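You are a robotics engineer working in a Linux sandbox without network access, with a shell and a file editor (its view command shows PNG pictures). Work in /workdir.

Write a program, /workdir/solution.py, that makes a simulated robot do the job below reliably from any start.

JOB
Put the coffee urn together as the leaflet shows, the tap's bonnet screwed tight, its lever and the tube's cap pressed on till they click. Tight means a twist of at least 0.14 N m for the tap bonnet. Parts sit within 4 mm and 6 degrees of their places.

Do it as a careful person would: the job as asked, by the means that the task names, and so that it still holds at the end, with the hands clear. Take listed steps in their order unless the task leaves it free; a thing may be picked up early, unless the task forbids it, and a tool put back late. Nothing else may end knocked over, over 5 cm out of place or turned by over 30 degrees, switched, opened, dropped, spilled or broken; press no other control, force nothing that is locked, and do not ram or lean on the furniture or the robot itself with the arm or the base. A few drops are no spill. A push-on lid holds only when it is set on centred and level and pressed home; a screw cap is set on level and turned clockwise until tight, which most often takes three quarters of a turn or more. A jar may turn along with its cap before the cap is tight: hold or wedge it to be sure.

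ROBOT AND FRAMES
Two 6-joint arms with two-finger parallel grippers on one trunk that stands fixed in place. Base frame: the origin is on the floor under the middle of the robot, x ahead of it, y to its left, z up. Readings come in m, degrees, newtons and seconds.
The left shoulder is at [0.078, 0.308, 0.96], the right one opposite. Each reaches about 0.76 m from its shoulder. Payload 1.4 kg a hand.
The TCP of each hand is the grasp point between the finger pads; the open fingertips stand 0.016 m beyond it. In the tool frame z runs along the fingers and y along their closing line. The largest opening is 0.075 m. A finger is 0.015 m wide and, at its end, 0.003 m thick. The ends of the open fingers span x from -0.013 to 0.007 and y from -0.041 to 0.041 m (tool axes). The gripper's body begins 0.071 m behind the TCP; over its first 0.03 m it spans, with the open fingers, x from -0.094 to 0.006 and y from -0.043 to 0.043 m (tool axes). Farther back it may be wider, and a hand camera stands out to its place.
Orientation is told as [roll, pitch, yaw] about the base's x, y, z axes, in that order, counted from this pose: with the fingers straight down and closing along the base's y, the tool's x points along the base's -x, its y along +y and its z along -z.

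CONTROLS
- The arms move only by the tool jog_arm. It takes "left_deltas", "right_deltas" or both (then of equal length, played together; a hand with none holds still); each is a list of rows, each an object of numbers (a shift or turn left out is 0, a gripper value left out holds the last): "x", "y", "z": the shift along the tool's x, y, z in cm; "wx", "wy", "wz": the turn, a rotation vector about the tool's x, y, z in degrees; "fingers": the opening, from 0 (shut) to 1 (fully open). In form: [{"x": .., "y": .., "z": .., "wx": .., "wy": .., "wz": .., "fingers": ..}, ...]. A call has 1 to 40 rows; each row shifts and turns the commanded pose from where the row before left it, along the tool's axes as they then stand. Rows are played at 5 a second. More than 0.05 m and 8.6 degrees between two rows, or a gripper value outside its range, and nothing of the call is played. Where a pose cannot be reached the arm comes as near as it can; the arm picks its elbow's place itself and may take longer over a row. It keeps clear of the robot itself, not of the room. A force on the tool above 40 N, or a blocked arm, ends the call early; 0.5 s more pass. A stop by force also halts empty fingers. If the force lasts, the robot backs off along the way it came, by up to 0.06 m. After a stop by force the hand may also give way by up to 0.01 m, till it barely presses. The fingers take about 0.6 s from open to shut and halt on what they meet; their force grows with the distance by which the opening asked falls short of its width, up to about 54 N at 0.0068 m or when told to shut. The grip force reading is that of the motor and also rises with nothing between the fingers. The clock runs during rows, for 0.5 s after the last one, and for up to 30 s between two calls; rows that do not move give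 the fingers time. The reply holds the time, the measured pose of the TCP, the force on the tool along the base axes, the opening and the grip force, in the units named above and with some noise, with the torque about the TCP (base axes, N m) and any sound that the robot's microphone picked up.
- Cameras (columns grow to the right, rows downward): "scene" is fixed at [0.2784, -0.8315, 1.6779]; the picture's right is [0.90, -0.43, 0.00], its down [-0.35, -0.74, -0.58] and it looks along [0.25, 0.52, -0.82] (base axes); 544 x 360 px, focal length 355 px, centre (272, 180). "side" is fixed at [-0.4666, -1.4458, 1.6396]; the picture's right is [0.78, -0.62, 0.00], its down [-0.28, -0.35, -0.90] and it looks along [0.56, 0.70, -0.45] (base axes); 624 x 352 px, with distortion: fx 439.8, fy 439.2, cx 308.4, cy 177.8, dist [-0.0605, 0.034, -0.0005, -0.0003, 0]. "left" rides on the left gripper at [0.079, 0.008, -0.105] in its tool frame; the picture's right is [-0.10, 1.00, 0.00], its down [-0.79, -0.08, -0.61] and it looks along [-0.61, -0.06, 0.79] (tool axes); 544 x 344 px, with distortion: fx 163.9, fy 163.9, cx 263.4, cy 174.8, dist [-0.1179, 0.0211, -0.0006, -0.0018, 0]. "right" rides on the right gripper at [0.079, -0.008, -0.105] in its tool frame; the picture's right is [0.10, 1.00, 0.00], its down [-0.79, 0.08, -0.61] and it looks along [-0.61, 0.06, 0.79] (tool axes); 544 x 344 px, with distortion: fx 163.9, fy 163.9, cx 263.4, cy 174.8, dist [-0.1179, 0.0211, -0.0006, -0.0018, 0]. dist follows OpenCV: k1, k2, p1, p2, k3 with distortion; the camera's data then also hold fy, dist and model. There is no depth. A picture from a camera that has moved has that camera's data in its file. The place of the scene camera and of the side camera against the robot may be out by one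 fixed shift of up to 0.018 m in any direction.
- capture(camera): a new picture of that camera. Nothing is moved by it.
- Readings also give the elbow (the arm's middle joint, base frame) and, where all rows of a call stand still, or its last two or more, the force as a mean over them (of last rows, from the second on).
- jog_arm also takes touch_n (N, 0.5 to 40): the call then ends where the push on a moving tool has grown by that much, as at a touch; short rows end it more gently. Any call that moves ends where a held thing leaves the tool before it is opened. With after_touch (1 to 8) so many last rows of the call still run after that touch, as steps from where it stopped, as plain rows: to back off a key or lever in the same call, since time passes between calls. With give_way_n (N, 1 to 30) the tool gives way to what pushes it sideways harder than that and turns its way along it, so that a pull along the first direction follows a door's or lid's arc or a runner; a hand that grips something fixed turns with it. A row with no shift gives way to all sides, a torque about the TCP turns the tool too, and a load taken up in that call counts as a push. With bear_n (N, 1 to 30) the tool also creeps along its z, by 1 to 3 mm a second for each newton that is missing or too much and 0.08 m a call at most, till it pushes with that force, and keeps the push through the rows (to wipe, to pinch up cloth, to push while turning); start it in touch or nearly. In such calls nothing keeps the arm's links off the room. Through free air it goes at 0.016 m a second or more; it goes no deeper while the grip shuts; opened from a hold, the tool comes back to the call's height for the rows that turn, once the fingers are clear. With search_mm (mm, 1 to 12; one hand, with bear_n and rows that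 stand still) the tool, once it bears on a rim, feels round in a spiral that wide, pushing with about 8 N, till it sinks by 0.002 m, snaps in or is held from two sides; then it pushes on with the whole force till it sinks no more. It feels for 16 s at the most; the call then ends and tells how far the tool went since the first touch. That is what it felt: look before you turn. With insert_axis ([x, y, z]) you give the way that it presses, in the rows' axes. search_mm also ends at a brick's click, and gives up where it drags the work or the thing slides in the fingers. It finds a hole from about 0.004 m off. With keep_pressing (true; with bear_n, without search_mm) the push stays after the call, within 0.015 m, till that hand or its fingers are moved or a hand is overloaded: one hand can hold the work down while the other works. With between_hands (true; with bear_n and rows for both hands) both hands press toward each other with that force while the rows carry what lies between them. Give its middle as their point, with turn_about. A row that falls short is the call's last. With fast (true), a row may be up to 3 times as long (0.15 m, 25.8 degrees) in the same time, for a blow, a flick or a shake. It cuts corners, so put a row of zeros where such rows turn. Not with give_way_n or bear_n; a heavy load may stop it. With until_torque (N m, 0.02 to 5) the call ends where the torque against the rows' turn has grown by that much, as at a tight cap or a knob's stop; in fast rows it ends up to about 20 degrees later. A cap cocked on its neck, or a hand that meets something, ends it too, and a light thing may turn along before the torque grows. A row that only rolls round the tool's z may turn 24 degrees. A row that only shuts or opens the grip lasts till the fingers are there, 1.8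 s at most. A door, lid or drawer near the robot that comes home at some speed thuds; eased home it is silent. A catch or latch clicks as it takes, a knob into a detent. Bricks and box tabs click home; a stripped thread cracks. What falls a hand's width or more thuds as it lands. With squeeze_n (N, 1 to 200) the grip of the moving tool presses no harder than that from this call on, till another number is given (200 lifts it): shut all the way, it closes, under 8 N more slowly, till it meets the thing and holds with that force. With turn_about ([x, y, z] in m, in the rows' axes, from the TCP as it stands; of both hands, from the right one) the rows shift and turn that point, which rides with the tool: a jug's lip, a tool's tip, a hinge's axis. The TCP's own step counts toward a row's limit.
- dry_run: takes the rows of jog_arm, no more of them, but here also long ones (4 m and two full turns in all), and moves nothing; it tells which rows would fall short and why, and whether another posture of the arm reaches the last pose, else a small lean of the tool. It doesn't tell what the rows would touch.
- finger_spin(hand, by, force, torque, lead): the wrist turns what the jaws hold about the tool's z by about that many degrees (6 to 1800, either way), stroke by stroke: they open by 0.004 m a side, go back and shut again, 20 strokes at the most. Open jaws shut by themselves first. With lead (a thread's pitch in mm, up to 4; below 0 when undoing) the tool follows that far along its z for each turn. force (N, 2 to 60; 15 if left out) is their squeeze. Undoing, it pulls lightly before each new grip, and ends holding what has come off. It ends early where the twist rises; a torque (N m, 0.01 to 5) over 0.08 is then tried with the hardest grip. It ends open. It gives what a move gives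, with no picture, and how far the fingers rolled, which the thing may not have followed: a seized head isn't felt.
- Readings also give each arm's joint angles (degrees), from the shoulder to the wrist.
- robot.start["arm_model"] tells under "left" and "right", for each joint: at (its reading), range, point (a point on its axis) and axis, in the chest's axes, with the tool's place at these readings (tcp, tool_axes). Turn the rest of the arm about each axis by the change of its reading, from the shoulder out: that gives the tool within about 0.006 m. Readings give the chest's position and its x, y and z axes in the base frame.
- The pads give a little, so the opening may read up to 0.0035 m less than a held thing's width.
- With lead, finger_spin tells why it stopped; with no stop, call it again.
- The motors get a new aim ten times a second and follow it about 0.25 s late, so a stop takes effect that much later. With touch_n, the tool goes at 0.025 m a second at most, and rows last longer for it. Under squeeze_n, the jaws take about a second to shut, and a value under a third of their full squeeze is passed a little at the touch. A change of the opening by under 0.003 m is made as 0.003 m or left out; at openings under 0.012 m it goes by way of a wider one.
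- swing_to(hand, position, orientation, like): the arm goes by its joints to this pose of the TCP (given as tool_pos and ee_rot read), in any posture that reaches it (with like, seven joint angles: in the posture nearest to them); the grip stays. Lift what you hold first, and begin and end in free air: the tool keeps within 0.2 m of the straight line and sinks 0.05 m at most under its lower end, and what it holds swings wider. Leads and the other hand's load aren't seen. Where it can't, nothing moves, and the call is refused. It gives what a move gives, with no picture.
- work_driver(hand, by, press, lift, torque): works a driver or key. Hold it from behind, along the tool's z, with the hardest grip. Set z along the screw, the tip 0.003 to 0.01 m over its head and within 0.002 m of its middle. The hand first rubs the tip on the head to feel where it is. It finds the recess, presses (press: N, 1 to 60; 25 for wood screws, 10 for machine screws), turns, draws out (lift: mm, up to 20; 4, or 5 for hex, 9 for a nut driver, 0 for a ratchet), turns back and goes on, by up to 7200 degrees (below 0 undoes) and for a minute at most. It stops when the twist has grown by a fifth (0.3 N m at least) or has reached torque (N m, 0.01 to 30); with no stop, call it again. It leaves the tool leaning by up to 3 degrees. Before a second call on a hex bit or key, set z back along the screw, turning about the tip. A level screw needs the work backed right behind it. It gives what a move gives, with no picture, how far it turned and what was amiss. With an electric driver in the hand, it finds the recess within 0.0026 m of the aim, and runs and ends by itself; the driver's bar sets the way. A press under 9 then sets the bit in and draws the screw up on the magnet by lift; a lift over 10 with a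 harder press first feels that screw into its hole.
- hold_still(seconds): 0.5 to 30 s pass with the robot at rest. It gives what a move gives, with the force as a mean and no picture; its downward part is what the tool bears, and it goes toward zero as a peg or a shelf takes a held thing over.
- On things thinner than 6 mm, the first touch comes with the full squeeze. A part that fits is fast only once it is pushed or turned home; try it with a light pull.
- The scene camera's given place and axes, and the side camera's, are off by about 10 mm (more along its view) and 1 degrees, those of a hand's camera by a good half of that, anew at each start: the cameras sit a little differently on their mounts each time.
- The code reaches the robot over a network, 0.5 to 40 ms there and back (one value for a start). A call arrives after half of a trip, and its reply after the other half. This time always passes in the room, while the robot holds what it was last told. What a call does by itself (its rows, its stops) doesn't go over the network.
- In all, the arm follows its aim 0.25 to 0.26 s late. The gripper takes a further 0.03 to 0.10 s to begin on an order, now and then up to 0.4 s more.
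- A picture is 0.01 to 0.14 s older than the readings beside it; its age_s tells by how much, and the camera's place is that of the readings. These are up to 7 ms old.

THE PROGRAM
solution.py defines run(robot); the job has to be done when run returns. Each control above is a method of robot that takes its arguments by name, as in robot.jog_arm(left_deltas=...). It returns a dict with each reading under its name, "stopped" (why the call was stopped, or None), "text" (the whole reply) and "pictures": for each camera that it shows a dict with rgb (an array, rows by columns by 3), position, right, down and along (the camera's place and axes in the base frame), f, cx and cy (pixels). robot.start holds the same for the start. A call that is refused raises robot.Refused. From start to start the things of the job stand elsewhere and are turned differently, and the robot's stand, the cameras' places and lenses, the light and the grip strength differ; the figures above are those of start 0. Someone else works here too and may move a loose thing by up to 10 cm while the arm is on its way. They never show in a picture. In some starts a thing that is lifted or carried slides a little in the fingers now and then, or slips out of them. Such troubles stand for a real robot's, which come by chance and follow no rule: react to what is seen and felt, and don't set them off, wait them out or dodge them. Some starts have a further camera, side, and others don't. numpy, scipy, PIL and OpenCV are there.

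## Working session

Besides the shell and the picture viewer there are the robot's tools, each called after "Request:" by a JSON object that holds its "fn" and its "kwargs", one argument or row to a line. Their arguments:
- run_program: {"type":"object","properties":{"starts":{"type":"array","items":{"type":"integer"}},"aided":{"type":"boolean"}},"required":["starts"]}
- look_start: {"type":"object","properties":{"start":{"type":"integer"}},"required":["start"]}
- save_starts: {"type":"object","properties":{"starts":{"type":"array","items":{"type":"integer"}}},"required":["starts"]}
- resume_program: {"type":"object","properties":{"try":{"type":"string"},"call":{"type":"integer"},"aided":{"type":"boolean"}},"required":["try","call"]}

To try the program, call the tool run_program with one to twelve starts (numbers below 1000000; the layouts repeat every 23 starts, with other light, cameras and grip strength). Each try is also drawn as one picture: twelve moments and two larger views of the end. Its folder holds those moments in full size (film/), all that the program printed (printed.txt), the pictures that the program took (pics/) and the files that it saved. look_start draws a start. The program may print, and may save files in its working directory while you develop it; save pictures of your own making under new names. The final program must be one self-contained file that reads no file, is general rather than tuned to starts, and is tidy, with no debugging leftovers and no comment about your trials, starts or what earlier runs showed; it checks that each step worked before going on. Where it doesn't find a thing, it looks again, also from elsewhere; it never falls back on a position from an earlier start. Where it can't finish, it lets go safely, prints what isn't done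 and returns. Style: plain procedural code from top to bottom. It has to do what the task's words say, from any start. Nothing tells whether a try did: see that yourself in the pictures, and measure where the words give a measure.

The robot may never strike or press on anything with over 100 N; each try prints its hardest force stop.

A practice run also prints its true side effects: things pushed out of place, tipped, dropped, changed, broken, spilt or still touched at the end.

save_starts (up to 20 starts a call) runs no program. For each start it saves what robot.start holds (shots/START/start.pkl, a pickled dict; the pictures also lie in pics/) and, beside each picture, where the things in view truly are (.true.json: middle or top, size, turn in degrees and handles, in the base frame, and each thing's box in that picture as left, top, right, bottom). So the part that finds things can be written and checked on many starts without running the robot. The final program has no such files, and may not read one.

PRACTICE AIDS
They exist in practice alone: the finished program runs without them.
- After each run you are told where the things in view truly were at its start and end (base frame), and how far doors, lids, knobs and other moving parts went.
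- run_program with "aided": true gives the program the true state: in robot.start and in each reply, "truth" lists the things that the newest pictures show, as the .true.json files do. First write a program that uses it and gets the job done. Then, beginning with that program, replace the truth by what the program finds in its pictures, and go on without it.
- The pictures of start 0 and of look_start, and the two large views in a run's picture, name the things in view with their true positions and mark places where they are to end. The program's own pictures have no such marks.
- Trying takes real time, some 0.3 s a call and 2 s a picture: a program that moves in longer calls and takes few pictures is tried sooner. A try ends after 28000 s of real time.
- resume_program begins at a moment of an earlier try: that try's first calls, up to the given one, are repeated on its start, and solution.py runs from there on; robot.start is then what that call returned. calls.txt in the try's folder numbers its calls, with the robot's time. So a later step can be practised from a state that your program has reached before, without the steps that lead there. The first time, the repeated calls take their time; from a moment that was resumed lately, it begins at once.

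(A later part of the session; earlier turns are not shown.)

Request:
{"fn": "run_program", "kwargs": {
  "starts": [130,131,132,133,134,135,136,137,138,139,140,141]
}}

```text
start 130: the program ran to its end; ended at 869 s after 624 calls; force stops 0; side effects: none; picture: runs/062_start130/film.png
truly, at the start (base frame, m): coffee urn middle [0.702, -0.042, 0.87], turned 92.0 degrees; tap plunger middle [0.45, 0.307, 0.789], turned -59.0 degrees; tap spring middle [0.478, 0.26, 0.77], turned -59.0 degrees; sight tube middle [0.537, 0.161, 0.831], turned -59.0 degrees; pump stem middle [0.475, -0.316, 0.835], turned 147.0 degrees; coffee basket middle [0.693, -0.329, 0.775], turned 67.0 degrees; spreader plate middle [0.55, -0.522, 0.748], turned 93.0 degrees; urn lid middle [0.749, 0.234, 0.764], turned 107.0 degrees; tap bonnet middle [0.491, -0.118, 0.749], turned 111.0 degrees; tap lever middle [0.508, 0.21, 0.788], turned -59.0 degrees; tube cap middle [0.5, -0.04, 0.752], turned -57.0 degrees; tap parts board middle [0.493, 0.234, 0.756], turned -59.0 degrees
truly, at the end (base frame, m): coffee urn middle [0.495, -0.056, 0.87], turned -144.0 degrees; tap plunger middle [0.424, 0.045, 0.845], turned -101.0 degrees; sight tube middle [0.399, -0.09, 0.91], turned -95.0 degrees; pump stem middle [0.52, -0.09, 0.885], turned 172.0 degrees; coffee basket middle [0.52, -0.091, 0.937], turned 92.0 degrees; spreader plate middle [0.521, -0.09, 0.972], turned 138.0 degrees; urn lid middle [0.519, -0.088, 1.015], turned 73.0 degrees; tap bonnet middle [0.424, 0.044, 0.851], turned 82.0 degrees; tap lever middle [0.424, 0.045, 0.887], turned -145.0 degrees; tube cap middle [0.398, -0.09, 0.99], turned -62.0 degrees
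The urn is put together.

start 131: the program ran to its end; ended at 690 s after 491 calls; force stops 0; side effects: none; picture: runs/062_start131/film.png
truly, at the start (base frame, m): coffee urn middle [0.63, -0.061, 0.87], turned -88.0 degrees; tap plunger middle [0.431, 0.322, 0.789], turned -98.0 degrees; tap spring middle [0.423, 0.268, 0.77], turned -98.0 degrees; sight tube middle [0.406, 0.154, 0.831], turned -98.0 degrees; pump stem middle [0.456, -0.338, 0.835], turned 176.0 degrees; coffee basket middle [0.583, -0.344, 0.775], turned 0.0 degrees; spreader plate middle [0.473, -0.579, 0.748], turned 16.0 degrees; urn lid middle [0.66, 0.272, 0.764], turned -104.0 degrees; tap bonnet middle [0.405, -0.037, 0.749], turned 164.0 degrees; tap lever middle [0.414, 0.21, 0.788], turned -98.0 degrees; tube cap middle [0.379, -0.206, 0.752], turned -132.0 degrees; tap parts board middle [0.418, 0.238, 0.756], turned -98.0 degrees
truly, at the end (base frame, m): coffee urn middle [0.508, -0.023, 0.87], turned -119.0 degrees; tap plunger middle [0.4, 0.037, 0.845], turned -140.0 degrees; tap spring middle [0.4, 0.036, 0.844], turned -98.0 degrees; sight tube middle [0.435, -0.096, 0.91], turned -119.0 degrees; pump stem middle [0.544, -0.045, 0.885], turned -123.0 degrees; coffee basket middle [0.544, -0.045, 0.937], turned 10.0 degrees; spreader plate middle [0.544, -0.044, 0.972], turned 106.0 degrees; urn lid middle [0.545, -0.044, 1.015], turned -133.0 degrees; tap bonnet middle [0.401, 0.036, 0.851], turned -161.0 degrees; tap lever middle [0.4, 0.037, 0.887], turned -120.0 degrees; tube cap middle [0.435, -0.096, 0.99], turned -111.0 degrees
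The urn is put together.

start 132: the program ran to its end; ended at 806 s after 618 calls; force stops 0; side effects: none; picture: runs/062_start132/film.png
truly, at the start (base frame, m): coffee urn middle [0.692, -0.068, 0.87], turned 72.0 degrees; tap plunger middle [0.469, 0.329, 0.789], turned -90.0 degrees; tap spring middle [0.469, 0.274, 0.77], turned -90.0 degrees; sight tube middle [0.468, 0.159, 0.831], turned -90.0 degrees; pump stem middle [0.448, -0.324, 0.835], turned 116.0 degrees; coffee basket middle [0.648, -0.327, 0.775], turned -93.0 degrees; spreader plate middle [0.51, -0.514, 0.748], turned -32.0 degrees; urn lid middle [0.653, 0.224, 0.764], turned 80.0 degrees; tap bonnet middle [0.455, 0.087, 0.749], turned 92.0 degrees; tap lever middle [0.468, 0.216, 0.788], turned -90.0 degrees; tube cap middle [0.421, -0.095, 0.752], turned -62.0 degrees; tap parts board middle [0.468, 0.244, 0.756], turned -90.0 degrees
truly, at the end (base frame, m): coffee urn middle [0.576, -0.007, 0.87], turned 178.0 degrees; tap plunger middle [0.58, 0.115, 0.845], turned -85.0 degrees; sight tube middle [0.477, 0.026, 0.91], turned -103.0 degrees; pump stem middle [0.573, -0.051, 0.885], turned 143.0 degrees; coffee basket middle [0.573, -0.05, 0.937], turned -66.0 degrees; spreader plate middle [0.574, -0.051, 0.972], turned 15.0 degrees; urn lid middle [0.572, -0.049, 1.015], turned 108.0 degrees; tap bonnet middle [0.58, 0.115, 0.851], turned 53.0 degrees; tap lever middle [0.58, 0.115, 0.887], turned -2.0 degrees; tube cap middle [0.478, 0.025, 0.99], turned 155.0 degrees
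The urn is put together.

start 133: the program ran to its end; ended at 685 s after 489 calls; force stops 0; side effects: none; picture: runs/062_start133/film.png
truly, at the start (base frame, m): coffee urn middle [0.599, 0.055, 0.87], turned -97.0 degrees; tap plunger middle [0.401, 0.397, 0.789], turned -92.0 degrees; tap spring middle [0.399, 0.342, 0.77], turned -92.0 degrees; sight tube middle [0.394, 0.227, 0.831], turned -92.0 degrees; pump stem middle [0.605, -0.381, 0.835], turned 54.0 degrees; coffee basket middle [0.625, -0.209, 0.775], turned 30.0 degrees; spreader plate middle [0.429, -0.224, 0.748], turned 177.0 degrees; urn lid middle [0.709, 0.365, 0.764], turned 26.0 degrees; tap bonnet middle [0.496, 0.377, 0.749], turned -167.0 degrees; tap lever middle [0.396, 0.284, 0.788], turned -92.0 degrees; tube cap middle [0.391, -0.045, 0.752], turned -22.0 degrees; tap parts board middle [0.397, 0.312, 0.756], turned -92.0 degrees
truly, at the end (base frame, m): coffee urn middle [0.455, 0.056, 0.87], turned -80.0 degrees; tap plunger middle [0.334, 0.035, 0.845], turned -169.0 degrees; tap spring middle [0.334, 0.035, 0.844], turned -111.0 degrees; sight tube middle [0.445, -0.046, 0.91], turned -120.0 degrees; pump stem middle [0.496, 0.064, 0.885], turned 96.0 degrees; coffee basket middle [0.497, 0.064, 0.937], turned 60.0 degrees; spreader plate middle [0.497, 0.064, 0.972], turned -153.0 degrees; urn lid middle [0.497, 0.064, 1.015], turned -14.0 degrees; tap bonnet middle [0.335, 0.034, 0.851], turned 108.0 degrees; tap lever middle [0.334, 0.035, 0.887], turned -80.0 degrees; tube cap middle [0.445, -0.047, 0.99], turned -12.0 degrees; tap parts board middle [0.397, 0.312, 0.756], turned -92.0 degrees
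The urn is put together.

start 134: the program ran to its end; ended at 767 s after 600 calls; force stops 0; side effects: none; picture: runs/062_start134/film.png
truly, at the start (base frame, m): coffee urn middle [0.765, 0.002, 0.87], turned -176.0 degrees; tap plunger middle [0.475, 0.34, 0.789], turned -97.0 degrees; tap spring middle [0.468, 0.286, 0.77], turned -97.0 degrees; sight tube middle [0.453, 0.172, 0.831], turned -97.0 degrees; pump stem middle [0.521, -0.102, 0.835], turned 3.0 degrees; coffee basket middle [0.749, -0.237, 0.775], turned 179.0 degrees; spreader plate middle [0.543, -0.531, 0.748], turned 61.0 degrees; urn lid middle [0.676, 0.377, 0.764], turned -72.0 degrees; tap bonnet middle [0.489, 0.07, 0.749], turned -41.0 degrees; tap lever middle [0.461, 0.228, 0.788], turned -97.0 degrees; tube cap middle [0.443, -0.187, 0.752], turned -153.0 degrees; tap parts board middle [0.464, 0.256, 0.756], turned -97.0 degrees
truly, at the end (base frame, m): coffee urn middle [0.562, 0.011, 0.87], turned -178.0 degrees; tap plunger middle [0.559, 0.134, 0.845], turned -87.0 degrees; sight tube middle [0.462, 0.037, 0.91], turned -118.0 degrees; pump stem middle [0.563, -0.032, 0.885], turned 4.0 degrees; coffee basket middle [0.562, -0.032, 0.937], turned -150.0 degrees; spreader plate middle [0.563, -0.032, 0.972], turned 113.0 degrees; urn lid middle [0.562, -0.031, 1.015], turned -81.0 degrees; tap bonnet middle [0.559, 0.134, 0.851], turned -51.0 degrees; tap lever middle [0.559, 0.134, 0.887], turned 2.0 degrees; tube cap middle [0.462, 0.037, 0.99], turned -123.0 degrees
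The urn is put together.

start 135: the program ran to its end; ended at 670 s after 486 calls; force stops 0; side effects: none; picture: runs/062_start135/film.png
truly, at the start (base frame, m): coffee urn middle [0.686, -0.052, 0.87], turned -2.0 degrees; tap plunger middle [0.396, 0.301, 0.789], turned -69.0 degrees; tap spring middle [0.416, 0.25, 0.77], turned -69.0 degrees; sight tube middle [0.458, 0.143, 0.831], turned -69.0 degrees; pump stem middle [0.415, -0.267, 0.835], turned 164.0 degrees; coffee basket middle [0.624, -0.297, 0.775], turned 18.0 degrees; spreader plate middle [0.561, -0.52, 0.748], turned -83.0 degrees; urn lid middle [0.692, 0.301, 0.764], turned -99.0 degrees; tap bonnet middle [0.367, 0.069, 0.749], turned -84.0 degrees; tap lever middle [0.437, 0.196, 0.788], turned -69.0 degrees; tube cap middle [0.478, -0.204, 0.752], turned -98.0 degrees; tap parts board middle [0.427, 0.222, 0.756], turned -69.0 degrees
truly, at the end (base frame, m): coffee urn middle [0.516, -0.055, 0.87], turned -64.0 degrees; tap plunger middle [0.406, -0.109, 0.845], turned -118.0 degrees; sight tube middle [0.536, -0.156, 0.91], turned -93.0 degrees; pump stem middle [0.554, -0.037, 0.885], turned -180.0 degrees; coffee basket middle [0.554, -0.036, 0.937], turned 45.0 degrees; spreader plate middle [0.554, -0.036, 0.972], turned -37.0 degrees; urn lid middle [0.554, -0.034, 1.015], turned -133.0 degrees; tap bonnet middle [0.406, -0.109, 0.851], turned -105.0 degrees; tap lever middle [0.406, -0.109, 0.887], turned -64.0 degrees; tube cap middle [0.535, -0.156, 0.99], turned -71.0 degrees
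The urn is put together.

start 136: the program ran to its end; ended at 733 s after 525 calls; force stops 0; side effects: none; picture: runs/062_start136/film.png
truly, at the start (base frame, m): coffee urn middle [0.583, -0.102, 0.87], turned -83.0 degrees; tap plunger middle [0.366, 0.252, 0.789], turned -89.0 degrees; tap spring middle [0.367, 0.197, 0.77], turned -89.0 degrees; sight tube middle [0.369, 0.082, 0.831], turned -89.0 degrees; pump stem middle [0.344, -0.273, 0.835], turned 27.0 degrees; coffee basket middle [0.604, -0.374, 0.775], turned -91.0 degrees; spreader plate middle [0.429, -0.541, 0.748], turned -81.0 degrees; urn lid middle [0.651, 0.167, 0.764], turned 89.0 degrees; tap bonnet middle [0.457, 0.359, 0.749], turned -88.0 degrees; tap lever middle [0.368, 0.139, 0.788], turned -89.0 degrees; tube cap middle [0.373, -0.11, 0.752], turned 47.0 degrees; tap parts board middle [0.367, 0.167, 0.756], turned -89.0 degrees
truly, at the end (base frame, m): coffee urn middle [0.507, -0.044, 0.87], turned -96.0 degrees; tap plunger middle [0.385, -0.031, 0.845], turned -104.0 degrees; tap spring middle [0.385, -0.032, 0.844], turned -111.0 degrees; sight tube middle [0.468, -0.14, 0.91], turned -116.0 degrees; pump stem middle [0.549, -0.049, 0.885], turned 40.0 degrees; coffee basket middle [0.549, -0.049, 0.937], turned -68.0 degrees; spreader plate middle [0.549, -0.048, 0.972], turned -37.0 degrees; urn lid middle [0.548, -0.048, 1.015], turned 63.0 degrees; tap bonnet middle [0.385, -0.031, 0.851], turned -140.0 degrees; tap lever middle [0.385, -0.031, 0.887], turned -97.0 degrees; tube cap middle [0.468, -0.14, 0.99], turned 21.0 degrees
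Setback: the coffee urn is not where it was
The urn is put together.

start 137: the program ran to its end; ended at 740 s after 545 calls; force stops 0; side effects: none; picture: runs/062_start137/film.png
truly, at the start (base frame, m): coffee urn middle [0.608, -0.076, 0.87], turned -82.0 degrees; tap plunger middle [0.427, 0.298, 0.789], turned -102.0 degrees; tap spring middle [0.416, 0.244, 0.77], turned -102.0 degrees; sight tube middle [0.393, 0.132, 0.831], turned -102.0 degrees; pump stem middle [0.324, -0.366, 0.835], turned 87.0 degrees; coffee basket middle [0.597, -0.331, 0.775], turned 2.0 degrees; spreader plate middle [0.466, -0.603, 0.748], turned 36.0 degrees; urn lid middle [0.798, 0.216, 0.764], turned -21.0 degrees; tap bonnet middle [0.373, -0.236, 0.749], turned 171.0 degrees; tap lever middle [0.404, 0.188, 0.788], turned -102.0 degrees; tube cap middle [0.479, -0.316, 0.752], turned 73.0 degrees; tap parts board middle [0.41, 0.215, 0.756], turned -102.0 degrees
truly, at the end (base frame, m): coffee urn middle [0.491, -0.055, 0.87], turned -94.0 degrees; tap plunger middle [0.368, -0.047, 0.845], turned -146.0 degrees; sight tube middle [0.457, -0.153, 0.91], turned -133.0 degrees; pump stem middle [0.532, -0.058, 0.885], turned 124.0 degrees; coffee basket middle [0.532, -0.058, 0.937], turned 28.0 degrees; spreader plate middle [0.533, -0.058, 0.972], turned 92.0 degrees; urn lid middle [0.533, -0.057, 1.015], turned -44.0 degrees; tap bonnet middle [0.369, -0.047, 0.851], turned -176.0 degrees; tap lever middle [0.368, -0.047, 0.887], turned -94.0 degrees; tube cap middle [0.456, -0.152, 0.99], turned 99.0 degrees
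The urn is put together.

start 138: the program ran to its end; ended at 741 s after 531 calls; force stops 0; side effects: none; picture: runs/062_start138/film.png
truly, at the start (base frame, m): coffee urn middle [0.675, -0.125, 0.87], turned -89.0 degrees; tap plunger middle [0.495, 0.223, 0.789], turned -96.0 degrees; tap spring middle [0.489, 0.168, 0.77], turned -96.0 degrees; sight tube middle [0.478, 0.054, 0.831], turned -96.0 degrees; pump stem middle [0.463, -0.062, 0.835], turned 10.0 degrees; coffee basket middle [0.666, -0.376, 0.775], turned 168.0 degrees; spreader plate middle [0.523, -0.587, 0.748], turned 16.0 degrees; urn lid middle [0.764, 0.185, 0.764], turned -28.0 degrees; tap bonnet middle [0.574, 0.159, 0.749], turned -34.0 degrees; tap lever middle [0.484, 0.11, 0.788], turned -96.0 degrees; tube cap middle [0.462, -0.271, 0.752], turned -2.0 degrees; tap parts board middle [0.486, 0.138, 0.756], turned -96.0 degrees
truly, at the end (base frame, m): coffee urn middle [0.492, -0.106, 0.87], turned -80.0 degrees; tap plunger middle [0.372, -0.127, 0.845], turned -154.0 degrees; sight tube middle [0.481, -0.209, 0.91], turned -80.0 degrees; pump stem middle [0.533, -0.099, 0.885], turned 0.0 degrees; coffee basket middle [0.533, -0.099, 0.937], turned -161.0 degrees; spreader plate middle [0.534, -0.099, 0.972], turned 65.0 degrees; urn lid middle [0.534, -0.098, 1.015], turned -57.0 degrees; tap bonnet middle [0.372, -0.127, 0.851], turned -94.0 degrees; tap lever middle [0.372, -0.127, 0.887], turned -81.0 degrees; tube cap middle [0.481, -0.209, 0.99], turned -41.0 degrees
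Setback: the right arm was stopped: stopped in row 16 (right hand): the held thing left the tool; the commanded pose is now the measured one
Setback: the pump stem has slipped out of the right hand
The urn is put together.

start 139: the program ran to its end; ended at 725 s after 566 calls; force stops 0; side effects: none; picture: runs/062_start139/film.png
truly, at the start (base frame, m): coffee urn middle [0.681, 0.04, 0.87], turned 173.0 degrees; tap plunger middle [0.41, 0.359, 0.789], turned -70.0 degrees; tap spring middle [0.428, 0.307, 0.77], turned -70.0 degrees; sight tube middle [0.467, 0.199, 0.831], turned -70.0 degrees; pump stem middle [0.603, -0.175, 0.835], turned 36.0 degrees; coffee basket middle [0.686, -0.365, 0.775], turned -1.0 degrees; spreader plate middle [0.494, -0.385, 0.748], turned 46.0 degrees; urn lid middle [0.653, 0.388, 0.764], turned -162.0 degrees; tap bonnet middle [0.427, -0.027, 0.749], turned -24.0 degrees; tap lever middle [0.448, 0.253, 0.788], turned -70.0 degrees; tube cap middle [0.368, -0.243, 0.752], turned -64.0 degrees; tap parts board middle [0.439, 0.279, 0.756], turned -70.0 degrees
truly, at the end (base frame, m): coffee urn middle [0.536, 0.035, 0.87], turned 160.0 degrees; tap plunger middle [0.579, 0.15, 0.845], turned -131.0 degrees; sight tube middle [0.452, 0.097, 0.91], turned -90.0 degrees; pump stem middle [0.521, -0.005, 0.885], turned 55.0 degrees; coffee basket middle [0.521, -0.005, 0.937], turned 38.0 degrees; spreader plate middle [0.521, -0.005, 0.972], turned 86.0 degrees; urn lid middle [0.521, -0.005, 1.015], turned 158.0 degrees; tap bonnet middle [0.579, 0.15, 0.851], turned -68.0 degrees; tap lever middle [0.579, 0.15, 0.887], turned -21.0 degrees; tube cap middle [0.453, 0.096, 0.99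], turned -24.0 degrees
The urn is put together.

start 140: the program ran to its end; ended at 731 s after 538 calls; force stops 0; side effects: none; picture: runs/062_start140/film.png
truly, at the start (base frame, m): coffee urn middle [0.633, 0.112, 0.87], turned -84.0 degrees; tap plunger middle [0.434, 0.339, 0.789], turned -99.0 degrees; tap spring middle [0.425, 0.284, 0.77], turned -99.0 degrees; sight tube middle [0.407, 0.171, 0.831], turned -99.0 degrees; pump stem middle [0.41, -0.375, 0.835], turned -125.0 degrees; coffee basket middle [0.612, -0.175, 0.775], turned -85.0 degrees; spreader plate middle [0.56, -0.378, 0.748], turned -108.0 degrees; urn lid middle [0.678, 0.407, 0.764], turned -78.0 degrees; tap bonnet middle [0.451, 0.44, 0.749], turned 171.0 degrees; tap lever middle [0.416, 0.227, 0.788], turned -99.0 degrees; tube cap middle [0.429, 0.0, 0.752], turned 105.0 degrees; tap parts board middle [0.421, 0.255, 0.756], turned -99.0 degrees
truly, at the end (base frame, m): coffee urn middle [0.459, -0.029, 0.87], turned -52.0 degrees; tap plunger middle [0.362, -0.104, 0.845], turned -151.0 degrees; tap spring middle [0.361, -0.104, 0.844], turned -93.0 degrees; sight tube middle [0.497, -0.125, 0.91], turned -102.0 degrees; pump stem middle [0.492, -0.002, 0.885], turned -89.0 degrees; coffee basket middle [0.492, -0.002, 0.937], turned -77.0 degrees; spreader plate middle [0.493, -0.002, 0.972], turned -71.0 degrees; urn lid middle [0.491, -0.002, 1.015], turned -120.0 degrees; tap bonnet middle [0.362, -0.105, 0.851], turned 92.0 degrees; tap lever middle [0.362, -0.104, 0.887], turned -51.0 degrees; tube cap middle [0.497, -0.125, 0.99], turned 83.0 degrees
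The urn is put together.

start 141: the program ran to its end; ended at 711 s after 523 calls; force stops 0; side effects: none; picture: runs/062_start141/film.png
truly, at the start (base frame, m): coffee urn middle [0.634, -0.005, 0.87], turned -96.0 degrees; tap plunger middle [0.399, 0.29, 0.789], turned -93.0 degrees; tap spring middle [0.396, 0.235, 0.77], turned -93.0 degrees; sight tube middle [0.39, 0.12, 0.831], turned -93.0 degrees; pump stem middle [0.343, -0.273, 0.835], turned 157.0 degrees; coffee basket middle [0.583, -0.282, 0.775], turned 83.0 degrees; spreader plate middle [0.437, -0.515, 0.748], turned 114.0 degrees; urn lid middle [0.729, 0.268, 0.764], turned -113.0 degrees; tap bonnet middle [0.363, -0.157, 0.749], turned 75.0 degrees; tap lever middle [0.393, 0.177, 0.788], turned -93.0 degrees; tube cap middle [0.481, -0.175, 0.752], turned -108.0 degrees; tap parts board middle [0.394, 0.205, 0.756], turned -93.0 degrees
truly, at the end (base frame, m): coffee urn middle [0.53, -0.034, 0.87], turned -80.0 degrees; tap plunger middle [0.409, -0.054, 0.845], turned -157.0 degrees; tap spring middle [0.408, -0.054, 0.844], turned -103.0 degrees; sight tube middle [0.518, -0.137, 0.91], turned -130.0 degrees; pump stem middle [0.571, -0.027, 0.885], turned 89.0 degrees; coffee basket middle [0.571, -0.027, 0.937], turned 111.0 degrees; spreader plate middle [0.571, -0.027, 0.972], turned 173.0 degrees; urn lid middle [0.571, -0.026, 1.015], turned -144.0 degrees; tap bonnet middle [0.409, -0.054, 0.851], turned 64.0 degrees; tap lever middle [0.409, -0.054, 0.887], turned -82.0 degrees; tube cap middle [0.518, -0.137, 0.99], turned -145.0 degrees
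Setback: the pump stem is not where it was
The urn is put together.
```

View /workdir/runs/062_start138/film.png

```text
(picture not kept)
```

```bash
cd /workdir && ls runs/062_start138 && grep -n "until_torque" runs/062_start138/calls.txt | tail -3 | cut -c1-300; sed -n 1,3p runs/062_start138/calls.txt | cut -c1-200
```

```text
calls.txt
film
film.png
pics
printed.txt
solution.py
1 1.2 s jog_arm
2 3.7 s jog_arm
3 4.9 s jog_arm
```

Request:
{"fn": "run_program", "kwargs": {
  "starts": [142,143,144,145,146,147,148,149,150,151,152,153]
}}

```text
start 142: the program ran to its end; ended at 884 s after 668 calls; force stops 0; side effects: none; picture: runs/063_start142/film.png
truly, at the start (base frame, m): coffee urn middle [0.637, 0.149, 0.87], turned 96.0 degrees; tap plunger middle [0.397, 0.396, 0.789], turned -85.0 degrees; tap spring middle [0.401, 0.341, 0.77], turned -85.0 degrees; sight tube middle [0.411, 0.227, 0.831], turned -85.0 degrees; pump stem middle [0.427, -0.193, 0.835], turned -180.0 degrees; coffee basket middle [0.612, -0.1, 0.775], turned -98.0 degrees; spreader plate middle [0.588, -0.328, 0.748], turned 59.0 degrees; urn lid middle [0.604, 0.41, 0.764], turned -91.0 degrees; tap bonnet middle [0.425, 0.537, 0.749], turned -2.0 degrees; tap lever middle [0.406, 0.284, 0.788], turned -85.0 degrees; tube cap middle [0.475, -0.051, 0.752], turned 126.0 degrees; tap parts board middle [0.404, 0.312, 0.756], turned -85.0 degrees
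truly, at the end (base frame, m): coffee urn middle [0.537, 0.072, 0.87], turned 165.0 degrees; tap plunger middle [0.568, 0.191, 0.845], turned -138.0 degrees; sight tube middle [0.448, 0.126, 0.91], turned -96.0 degrees; pump stem middle [0.525, 0.032, 0.885], turned -165.0 degrees; coffee basket middle [0.525, 0.031, 0.937], turned -104.0 degrees; spreader plate middle [0.526, 0.031, 0.972], turned 94.0 degrees; urn lid middle [0.526, 0.032, 1.015], turned -136.0 degrees; tap bonnet middle [0.569, 0.19, 0.851], turned -78.0 degrees; tap lever middle [0.568, 0.191, 0.887], turned -16.0 degrees; tube cap middle [0.448, 0.125, 0.99], turned 70.0 degrees; tap parts board middle [0.404, 0.312, 0.756], turned -85.0 degrees
Setback: the coffee urn is not where it was
The urn is put together.

start 143: the program ran to its end; ended at 669 s after 488 calls; force stops 0; side effects: none; picture: runs/063_start143/film.png
truly, at the start (base frame, m): coffee urn middle [0.665, 0.142, 0.87], turned 178.0 degrees; tap plunger middle [0.343, 0.416, 0.789], turned -86.0 degrees; tap spring middle [0.347, 0.361, 0.77], turned -86.0 degrees; sight tube middle [0.356, 0.247, 0.831], turned -86.0 degrees; pump stem middle [0.419, 0.14, 0.835], turned -131.0 degrees; coffee basket middle [0.597, -0.119, 0.775], turned 180.0 degrees; spreader plate middle [0.532, -0.34, 0.748], turned -81.0 degrees; urn lid middle [0.625, 0.467, 0.764], turned 94.0 degrees; tap bonnet middle [0.43, 0.252, 0.749], turned 78.0 degrees; tap lever middle [0.352, 0.303, 0.788], turned -86.0 degrees; tube cap middle [0.381, 0.0, 0.752], turned 27.0 degrees; tap parts board middle [0.349, 0.331, 0.756], turned -86.0 degrees
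truly, at the end (base frame, m): coffee urn middle [0.583, 0.148, 0.87], turned -174.0 degrees; tap plunger middle [0.571, 0.27, 0.845], turned -115.0 degrees; sight tube middle [0.482, 0.167, 0.91], turned -74.0 degrees; pump stem middle [0.586, 0.105, 0.885], turned -106.0 degrees; coffee basket middle [0.586, 0.105, 0.937], turned 155.0 degrees; spreader plate middle [0.587, 0.106, 0.972], turned -5.0 degrees; urn lid middle [0.588, 0.105, 1.015], turned 63.0 degrees; tap bonnet middle [0.572, 0.269, 0.851], turned 167.0 degrees; tap lever middle [0.571, 0.27, 0.887], turned 6.0 degrees; tube cap middle [0.482, 0.166, 0.99], turned 54.0 degrees; tap parts board middle [0.349, 0.331, 0.756], turned -86.0 degrees
The urn is put together.

start 144: the program ran to its end; ended at 1365 s after 1134 calls; force stops 0; side effects: none; picture: runs/063_start144/film.png
truly, at the start (base frame, m): coffee urn middle [0.701, -0.04, 0.87], turned -166.0 degrees; tap plunger middle [0.44, 0.278, 0.789], turned -99.0 degrees; tap spring middle [0.432, 0.223, 0.77], turned -99.0 degrees; sight tube middle [0.414, 0.11, 0.831], turned -99.0 degrees; pump stem middle [0.447, -0.232, 0.835], turned -171.0 degrees; coffee basket middle [0.626, -0.325, 0.775], turned -179.0 degrees; spreader plate middle [0.467, -0.529, 0.748], turned 26.0 degrees; urn lid middle [0.666, 0.293, 0.764], turned -86.0 degrees; tap bonnet middle [0.475, -0.133, 0.749], turned -70.0 degrees; tap lever middle [0.423, 0.166, 0.788], turned -99.0 degrees; tube cap middle [0.418, -0.043, 0.752], turned 118.0 degrees; tap parts board middle [0.427, 0.194, 0.756], turned -99.0 degrees
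truly, at the end (base frame, m): coffee urn middle [0.541, -0.006, 0.87], turned -172.0 degrees; tap plunger middle [0.524, 0.116, 0.845], turned -114.0 degrees; sight tube middle [0.439, 0.009, 0.91], turned -112.0 degrees; pump stem middle [0.546, -0.048, 0.885], turned -153.0 degrees; coffee basket middle [0.546, -0.048, 0.937], turned -141.0 degrees; spreader plate middle [0.547, -0.048, 0.972], turned 83.0 degrees; urn lid middle [0.547, -0.047, 1.015], turned -139.0 degrees; tap bonnet middle [0.525, 0.115, 0.851], turned -78.0 degrees; tap lever middle [0.524, 0.116, 0.887], turned 8.0 degrees; tube cap middle [0.439, 0.009, 0.99], turned 138.0 degrees
The urn is put together.

start 145: the program ran to its end; ended at 641 s after 459 calls; force stops 0; side effects: none; picture: runs/063_start145/film.png
truly, at the start (base frame, m): coffee urn middle [0.607, 0.006, 0.87], turned -87.0 degrees; tap plunger middle [0.405, 0.434, 0.789], turned -73.0 degrees; tap spring middle [0.421, 0.381, 0.77], turned -73.0 degrees; sight tube middle [0.454, 0.271, 0.831], turned -73.0 degrees; pump stem middle [0.516, -0.211, 0.835], turned 54.0 degrees; coffee basket middle [0.701, -0.264, 0.775], turned 140.0 degrees; spreader plate middle [0.556, -0.468, 0.748], turned 170.0 degrees; urn lid middle [0.63, 0.411, 0.764], turned -125.0 degrees; tap bonnet middle [0.534, 0.202, 0.749], turned 54.0 degrees; tap lever middle [0.438, 0.326, 0.788], turned -73.0 degrees; tube cap middle [0.399, 0.066, 0.752], turned -163.0 degrees; tap parts board middle [0.43, 0.352, 0.756], turned -73.0 degrees
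truly, at the end (base frame, m): coffee urn middle [0.501, -0.029, 0.87], turned -82.0 degrees; tap plunger middle [0.379, -0.045, 0.845], turned -154.0 degrees; sight tube middle [0.486, -0.13, 0.91], turned -113.0 degrees; pump stem middle [0.542, -0.023, 0.885], turned 73.0 degrees; coffee basket middle [0.542, -0.023, 0.937], turned 169.0 degrees; spreader plate middle [0.543, -0.023, 0.972], turned -139.0 degrees; urn lid middle [0.543, -0.022, 1.015], turned -167.0 degrees; tap bonnet middle [0.38, -0.046, 0.851], turned 47.0 degrees; tap lever middle [0.379, -0.045, 0.887], turned -80.0 degrees; tube cap middle [0.487, -0.131, 0.99], turned -172.0 degrees; tap parts board middle [0.429, 0.353, 0.756], turned -73.0 degrees
The urn is put together.

start 146: the program ran to its end; ended at 666 s after 498 calls; force stops 0; side effects: none; picture: runs/063_start146/film.png
truly, at the start (base frame, m): coffee urn middle [0.627, 0.124, 0.87], turned -177.0 degrees; tap plunger middle [0.36, 0.349, 0.789], turned -96.0 degrees; tap spring middle [0.354, 0.295, 0.77], turned -96.0 degrees; sight tube middle [0.341, 0.18, 0.831], turned -96.0 degrees; pump stem middle [0.487, -0.181, 0.835], turned 147.0 degrees; coffee basket middle [0.655, -0.182, 0.775], turned 114.0 degrees; spreader plate middle [0.461, -0.361, 0.748], turned 154.0 degrees; urn lid middle [0.606, 0.44, 0.764], turned 52.0 degrees; tap bonnet middle [0.43, 0.358, 0.749], turned 92.0 degrees; tap lever middle [0.348, 0.237, 0.788], turned -96.0 degrees; tube cap middle [0.404, 0.088, 0.752], turned -82.0 degrees; tap parts board middle [0.351, 0.265, 0.756], turned -96.0 degrees
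truly, at the end (base frame, m): coffee urn middle [0.528, 0.048, 0.87], turned -146.0 degrees; tap plunger middle [0.459, 0.149, 0.845], turned -167.0 degrees; sight tube middle [0.43, 0.016, 0.91], turned -116.0 degrees; pump stem middle [0.551, 0.012, 0.885], turned 164.0 degrees; coffee basket middle [0.551, 0.012, 0.937], turned 170.0 degrees; spreader plate middle [0.552, 0.012, 0.972], turned -161.0 degrees; urn lid middle [0.552, 0.014, 1.015], turned 6.0 degrees; tap bonnet middle [0.459, 0.149, 0.851], turned 35.0 degrees; tap lever middle [0.459, 0.149, 0.887], turned 32.0 degrees; tube cap middle [0.43, 0.016, 0.99], turned -58.0 degrees; tap parts board middle [0.351, 0.265, 0.756], turned -96.0 degrees
The urn is put together.

start 147: the program ran to its end; ended at 825 s after 558 calls; force stops 0; side effects: none; picture: runs/063_start147/film.png
truly, at the start (base frame, m): coffee urn middle [0.644, -0.012, 0.87], turned -15.0 degrees; tap plunger middle [0.453, 0.37, 0.789], turned -110.0 degrees; tap spring middle [0.434, 0.318, 0.77], turned -110.0 degrees; sight tube middle [0.395, 0.21, 0.831], turned -110.0 degrees; pump stem middle [0.336, -0.242, 0.835], turned 37.0 degrees; coffee basket middle [0.648, -0.383, 0.775], turned -74.0 degrees; spreader plate middle [0.414, -0.503, 0.748], turned -67.0 degrees; urn lid middle [0.712, 0.324, 0.764], turned -103.0 degrees; tap bonnet middle [0.431, -0.114, 0.749], turned 150.0 degrees; tap lever middle [0.414, 0.263, 0.788], turned -110.0 degrees; tube cap middle [0.49, -0.232, 0.752], turned 117.0 degrees; tap parts board middle [0.424, 0.29, 0.756], turned -110.0 degrees
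truly, at the end (base frame, m): coffee urn middle [0.48, 0.009, 0.87], turned -61.0 degrees; sight tube middle [0.503, -0.09, 0.91], turned -137.0 degrees; pump stem middle [0.516, 0.03, 0.885], turned 57.0 degrees; coffee basket middle [0.516, 0.03, 0.937], turned -25.0 degrees; spreader plate middle [0.515, 0.03, 0.972], turned -3.0 degrees; urn lid middle [0.517, 0.032, 1.015], turned -134.0 degrees; tap bonnet middle [0.373, -0.05, 0.851], turned 159.0 degrees; tap lever middle [0.374, -0.05, 0.887], turned -62.0 degrees; tube cap middle [0.503, -0.091, 0.99], turned 116.0 degrees; tap parts board middle [0.424, 0.29, 0.756], turned -110.0 degrees
Setback: the right arm was stopped: stopped in row 8 (right hand): the held thing left the tool; the commanded pose is now the measured one
Setback: the spreader plate has slipped out of the right hand
The urn is put together.

start 148: the program ran to its end; ended at 801 s after 562 calls; force stops 0; side effects: none; picture: runs/063_start148/film.png
truly, at the start (base frame, m): coffee urn middle [0.662, -0.1, 0.87], turned -94.0 degrees; tap plunger middle [0.461, 0.192, 0.789], turned -90.0 degrees; tap spring middle [0.461, 0.137, 0.77], turned -90.0 degrees; sight tube middle [0.462, 0.022, 0.831], turned -90.0 degrees; pump stem middle [0.394, -0.271, 0.835], turned 127.0 degrees; coffee basket middle [0.571, -0.327, 0.775], turned 2.0 degrees; spreader plate middle [0.496, -0.535, 0.748], turned 176.0 degrees; urn lid middle [0.723, 0.232, 0.764], turned -112.0 degrees; tap bonnet middle [0.492, 0.301, 0.749], turned -42.0 degrees; tap lever middle [0.462, 0.079, 0.788], turned -90.0 degrees; tube cap middle [0.41, -0.129, 0.752], turned -64.0 degrees; tap parts board middle [0.462, 0.107,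 0.756], turned -90.0 degrees
truly, at the end (base frame, m): coffee urn middle [0.472, -0.116, 0.87], turned -81.0 degrees; tap plunger middle [0.351, -0.134, 0.845], turned -132.0 degrees; tap spring middle [0.351, -0.133, 0.844], turned -100.0 degrees; sight tube middle [0.459, -0.22, 0.91], turned -62.0 degrees; pump stem middle [0.514, -0.111, 0.885], turned 125.0 degrees; coffee basket middle [0.514, -0.111, 0.937], turned 21.0 degrees; spreader plate middle [0.515, -0.111, 0.972], turned -143.0 degrees; urn lid middle [0.514, -0.109, 1.015], turned -143.0 degrees; tap bonnet middle [0.351, -0.135, 0.851], turned -119.0 degrees; tap lever middle [0.351, -0.134, 0.887], turned -82.0 degrees; tube cap middle [0.459, -0.219, 0.99], turned -75.0 degrees
Setback: the right arm was stopped: stopped in row 6 (right hand): the held thing left the tool; the commanded pose is now the measured one
Setback: the spreader plate has slipped out of the right hand
The urn is put together.

start 149: the program ran to its end; ended at 647 s after 468 calls; force stops 0; side effects: none; picture: runs/063_start149/film.png
truly, at the start (base frame, m): coffee urn middle [0.664, -0.117, 0.87], turned -91.0 degrees; tap plunger middle [0.408, 0.284, 0.789], turned -55.0 degrees; tap spring middle [0.439, 0.239, 0.77], turned -55.0 degrees; sight tube middle [0.505, 0.145, 0.831], turned -55.0 degrees; pump stem middle [0.433, -0.268, 0.835], turned 22.0 degrees; coffee basket middle [0.676, -0.358, 0.775], turned -76.0 degrees; spreader plate middle [0.53, -0.596, 0.748], turned -168.0 degrees; urn lid middle [0.782, 0.186, 0.764], turned 118.0 degrees; tap bonnet middle [0.457, -0.077, 0.749], turned -73.0 degrees; tap lever middle [0.473, 0.191, 0.788], turned -55.0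 degrees; tube cap middle [0.525, -0.451, 0.752], turned 10.0 degrees; tap parts board middle [0.456, 0.214, 0.756], turned -55.0 degrees
truly, at the end (base frame, m): coffee urn middle [0.503, -0.069, 0.87], turned -107.0 degrees; tap plunger middle [0.386, -0.033, 0.845], turned -67.0 degrees; tap spring middle [0.385, -0.034, 0.844], turned -94.0 degrees; sight tube middle [0.447, -0.156, 0.91], turned -77.0 degrees; pump stem middle [0.543, -0.082, 0.885], turned 35.0 degrees; coffee basket middle [0.543, -0.082, 0.937], turned -64.0 degrees; spreader plate middle [0.543, -0.081, 0.972], turned -124.0 degrees; urn lid middle [0.543, -0.08, 1.015], turned 90.0 degrees; tap bonnet middle [0.386, -0.033, 0.851], turned -84.0 degrees; tap lever middle [0.386, -0.033, 0.887], turned -106.0 degrees; tube cap middle [0.447, -0.155, 0.99], turned 54.0 degrees
The urn is put together.

start 150: the program ran to its end; ended at 869 s after 624 calls; force stops 0; side effects: none; picture: runs/063_start150/film.png
truly, at the start (base frame, m): coffee urn middle [0.709, 0.136, 0.87], turned -48.0 degrees; tap plunger middle [0.445, 0.339, 0.789], turned -82.0 degrees; tap spring middle [0.453, 0.285, 0.77], turned -82.0 degrees; sight tube middle [0.468, 0.171, 0.831], turned -82.0 degrees; pump stem middle [0.481, -0.019, 0.835], turned -73.0 degrees; coffee basket middle [0.693, -0.202, 0.775], turned -100.0 degrees; spreader plate middle [0.516, -0.301, 0.748], turned -161.0 degrees; urn lid middle [0.715, 0.537, 0.764], turned -178.0 degrees; tap bonnet middle [0.484, 0.498, 0.749], turned 107.0 degrees; tap lever middle [0.46, 0.227, 0.788], turned -82.0 degrees; tube cap middle [0.463, -0.148, 0.752], turned -161.0 degrees; tap parts board middle [0.457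, 0.255, 0.756], turned -82.0 degrees
truly, at the end (base frame, m): coffee urn middle [0.493, -0.013, 0.87], turned -57.0 degrees; sight tube middle [0.524, -0.113, 0.91], turned -68.0 degrees; pump stem middle [0.529, 0.009, 0.885], turned -131.0 degrees; coffee basket middle [0.529, 0.008, 0.937], turned -77.0 degrees; spreader plate middle [0.529, 0.009, 0.972], turned -128.0 degrees; urn lid middle [0.53, 0.011, 1.015], turned 135.0 degrees; tap bonnet middle [0.39, -0.079, 0.851], turned 24.0 degrees; tap lever middle [0.39, -0.08, 0.887], turned -57.0 degrees; tube cap middle [0.523, -0.112, 0.99], turned -130.0 degrees
Setback: the tube cap is not where it was
The urn is put together.

start 151: the program ran to its end; ended at 668 s after 487 calls; force stops 0; side effects: none; picture: runs/063_start151/film.png
truly, at the start (base frame, m): coffee urn middle [0.56, 0.549, 0.87], turned 145.0 degrees; tap plunger middle [0.076, 0.565, 0.789], turned -51.0 degrees; tap spring middle [0.11, 0.522, 0.77], turned -51.0 degrees; sight tube middle [0.183, 0.433, 0.831], turned -51.0 degrees; pump stem middle [0.368, 0.362, 0.835], turned 57.0 degrees; coffee basket middle [0.51, 0.196, 0.775], turned 129.0 degrees; spreader plate middle [0.684, 0.025, 0.748], turned 2.0 degrees; urn lid middle [0.344, 0.779, 0.764], turned 51.0 degrees; tap bonnet middle [0.185, 0.558, 0.749], turned -162.0 degrees; tap lever middle [0.147, 0.477, 0.788], turned -51.0 degrees; tube cap middle [0.259, 0.484, 0.752], turned -171.0 degrees; tap parts board middle [0.129, 0.499, 0.756], turned -51.0 degrees
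truly, at the end (base frame, m): coffee urn middle [0.501, 0.465, 0.87], turned -146.0 degrees; tap plunger middle [0.432, 0.566, 0.845], turned -115.0 degrees; tap spring middle [0.433, 0.567, 0.844], turned -165.0 degrees; sight tube middle [0.402, 0.432, 0.91], turned -136.0 degrees; pump stem middle [0.523, 0.429, 0.885], turned 32.0 degrees; coffee basket middle [0.523, 0.429, 0.937], turned 164.0 degrees; spreader plate middle [0.523, 0.429, 0.972], turned 56.0 degrees; urn lid middle [0.526, 0.429, 1.015], turned 2.0 degrees; tap bonnet middle [0.432, 0.566, 0.851], turned 106.0 degrees; tap lever middle [0.432, 0.566, 0.887], turned -148.0 degrees; tube cap middle [0.402, 0.433, 0.99], turned 114.0 degrees; tap parts board middle [0.129, 0.499, 0.756], turned -51.0 degrees
The urn is put together.

start 152: the program ran to its end; ended at 1549 s after 1324 calls; force stops 0; side effects: none; picture: runs/063_start152/film.png
truly, at the start (base frame, m): coffee urn middle [0.745, 0.12, 0.87], turned 10.0 degrees; tap plunger middle [0.482, 0.38, 0.789], turned -90.0 degrees; tap spring middle [0.482, 0.325, 0.77], turned -90.0 degrees; sight tube middle [0.483, 0.21, 0.831], turned -90.0 degrees; pump stem middle [0.477, -0.176, 0.835], turned -147.0 degrees; coffee basket middle [0.676, -0.229, 0.775], turned -71.0 degrees; spreader plate middle [0.452, -0.347, 0.748], turned -86.0 degrees; urn lid middle [0.738, 0.436, 0.764], turned -30.0 degrees; tap bonnet middle [0.451, 0.107, 0.749], turned 116.0 degrees; tap lever middle [0.483, 0.267, 0.788], turned -90.0 degrees; tube cap middle [0.421, 0.032, 0.752], turned -72.0 degrees; tap parts board middle [0.482, 0.295, 0.756], turned -90.0 degrees
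truly, at the end (base frame, m): coffee urn middle [0.464, -0.025, 0.87], turned -91.0 degrees; tap plunger middle [0.341, -0.022, 0.845], turned -146.0 degrees; sight tube middle [0.432, -0.124, 0.91], turned -126.0 degrees; pump stem middle [0.506, -0.026, 0.885], turned -135.0 degrees; coffee basket middle [0.506, -0.026, 0.937], turned -18.0 degrees; spreader plate middle [0.507, -0.026, 0.972], turned -48.0 degrees; urn lid middle [0.506, -0.026, 1.015], turned -72.0 degrees; tap bonnet middle [0.341, -0.023, 0.851], turned 151.0 degrees; tap lever middle [0.341, -0.022, 0.887], turned -92.0 degrees; tube cap middle [0.433, -0.124, 0.99], turned -3.0 degrees
Setback: the tube cap did not go in
Setback: the coffee basket did not go in
Setback: the coffee basket did not go in
Setback: the coffee basket did not go in
Setback: the coffee basket did not go in
The urn is put together.

start 153: the program ran to its end; ended at 833 s after 593 calls; force stops 0; side effects: none; picture: runs/063_start153/film.png
truly, at the start (base frame, m): coffee urn middle [0.702, -0.042, 0.87], turned 92.0 degrees; tap plunger middle [0.45, 0.307, 0.789], turned -59.0 degrees; tap spring middle [0.478, 0.26, 0.77], turned -59.0 degrees; sight tube middle [0.537, 0.161, 0.831], turned -59.0 degrees; pump stem middle [0.475, -0.316, 0.835], turned 147.0 degrees; coffee basket middle [0.693, -0.329, 0.775], turned 67.0 degrees; spreader plate middle [0.55, -0.522, 0.748], turned 93.0 degrees; urn lid middle [0.749, 0.234, 0.764], turned 107.0 degrees; tap bonnet middle [0.491, -0.118, 0.749], turned 111.0 degrees; tap lever middle [0.508, 0.21, 0.788], turned -59.0 degrees; tube cap middle [0.5, -0.04, 0.752], turned -57.0 degrees; tap parts board middle [0.493, 0.234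, 0.756], turned -59.0 degrees
truly, at the end (base frame, m): coffee urn middle [0.474, -0.056, 0.87], turned -93.0 degrees; tap plunger middle [0.351, -0.048, 0.845], turned -116.0 degrees; sight tube middle [0.439, -0.153, 0.91], turned -62.0 degrees; pump stem middle [0.516, -0.058, 0.885], turned 174.0 degrees; coffee basket middle [0.516, -0.057, 0.937], turned 84.0 degrees; spreader plate middle [0.516, -0.057, 0.972], turned 140.0 degrees; urn lid middle [0.516, -0.057, 1.015], turned 74.0 degrees; tap bonnet middle [0.352, -0.049, 0.851], turned 94.0 degrees; tap lever middle [0.351, -0.048, 0.887], turned -92.0 degrees; tube cap middle [0.44, -0.153, 0.99], turned -40.0 degrees
Setback: the coffee urn is not where it was
The urn is put together.
```

```bash
cd /workdir && for r in 063_start144 063_start152; do echo $r; awk '{c=($4=="capture")?"c":"."; printf "%s", c; if(NR%100==0) printf " %d %s\n", NR, $2}' runs/$r/calls.txt; echo; ls runs/$r/pics | wc -l;  ls runs/$r/pics | tail -3; done
```

```text
063_start144
.....c.c.c.c.c.cc..cc...c.c....c.c.....c...c.c.............cc.....c.c.c.c.c.cc..c.c.............cc.. 100 180.4
...c.c.c.c.c.cc..c.c.............cc.....c.c.c.c.c.cc..c.c....c.c.c.c.c....c..c..cc...c.c....c.c.c.c. 200 313.7
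c.....c.c.c.c.....c..c..cc...c.c....c.c.c.c.c......c................................................ 300 423.1
.................................................................................................... 400 534.7
.................................................................................................... 500 647.4
.................................................................................................... 600 759.2
.................................................................................................... 700 869.8
.................................................................................................... 800 983.9
................................................................................c..cc...c.c....c.c.c 900 1103.1
.c.c....c.......c..cc...c.c....c.c.c.c.c....c.c.c..c..c..cc...c.c....c.c.c.c.c....c.........c..cc... 1000 1217.3
c.c....c.c.c.c....c..c..cc...c.c....c..ccc.cc.cc....cc..cc..c..cc...c.c....c.cc.cc.cc....cc..c..cc.. 1100 1327.2
.c.c....c...ccc.cc.cc.....cc..cc..
358
994_right.png
999_right.json
999_right.png
063_start152
.....c.c.c.c.c.cc..cc...c.c....c.c.....c...c.c....c.c....c..c.c....c.c.....c...c.c..............cc.. 100 177.7
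...c.c.c.c.c.cc..c.c..........cc.....c.c.c.c.c.cc..c...c.............cc.....c.c.c.c.c.cc..c.c....... 200 334.9
......cc.....c.c.c.c.c.cc..c.c....c.c.c.c.c.....c..c..cc...c.c....c.c.c.c.c....c..c..cc...c.c....c.c 300 465.2
.c.c.c.....c................................................c..cc...c.c....c.c.c.c.c....c.......c..c 400 626.4
c...c.c....c.c.c.c.c....c.c.c.c..c..cc...c.c....c.c...c.c.c.....c...........c.c.c.....c...........c. 500 741.4
c.c....c...........c.c.c.....c..........c.c.c....c..........c.c.c.....c...c.....c..cc.....c.c....c.. 600 853.0
.c.c.c.c.....c.c.c.c.....c.c.c.c.....c..........c..cc...c.c....c.c.c.c.....c.c.c.c.....c..c..cc...c. 700 956.0
c....c..ccc.cc.cc.....cc.cc.cc.cc....cc.cc.cc.cc....cc.cc.cc.cc.....cc.cc.cc.cc....cc.cc.cc.cc....cc 800 1041.9
...c.....c..cc...c.c....c...ccc.cc.cc....cc.cc.cc.cc....cc.cc.cc.cc.......cc.cc.cc.cc.....cc.cc.cc.c 900 1136.3
c....cc.cc.cc.cc....cc...c.....c..cc...c.c....c...ccc.cc.cc....cc.cc.cc.cc....cc.cc.cc.cc.....cc.cc. 1000 1237.6
cc.cc.......cc.cc.cc.cc.....cc.cc.cc.cc.....cc...c.....c..cc...c.c....c...ccc.cc.cc....cc.cc.cc.cc.. 1100 1332.9
....cc.cc.cc.cc.....cc.cc.cc.cc.....cc.cc.cc.cc.....cc.cc.cc.cc.....cc...c.....c..cc...c.c....c..ccc 1200 1427.1
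.cc.cc.....cc.cc.cc.cc.....cc.cc.cc.cc....cc.cc..c..cc...c.c....c..ccc.cc.cc....cc..c..cc...c.c....c 1300 1519.8
...ccc.cc.cc....cc..cc..
962
994_right.png
999_right.json
999_right.png
```

View /workdir/runs/063_start152/film.png

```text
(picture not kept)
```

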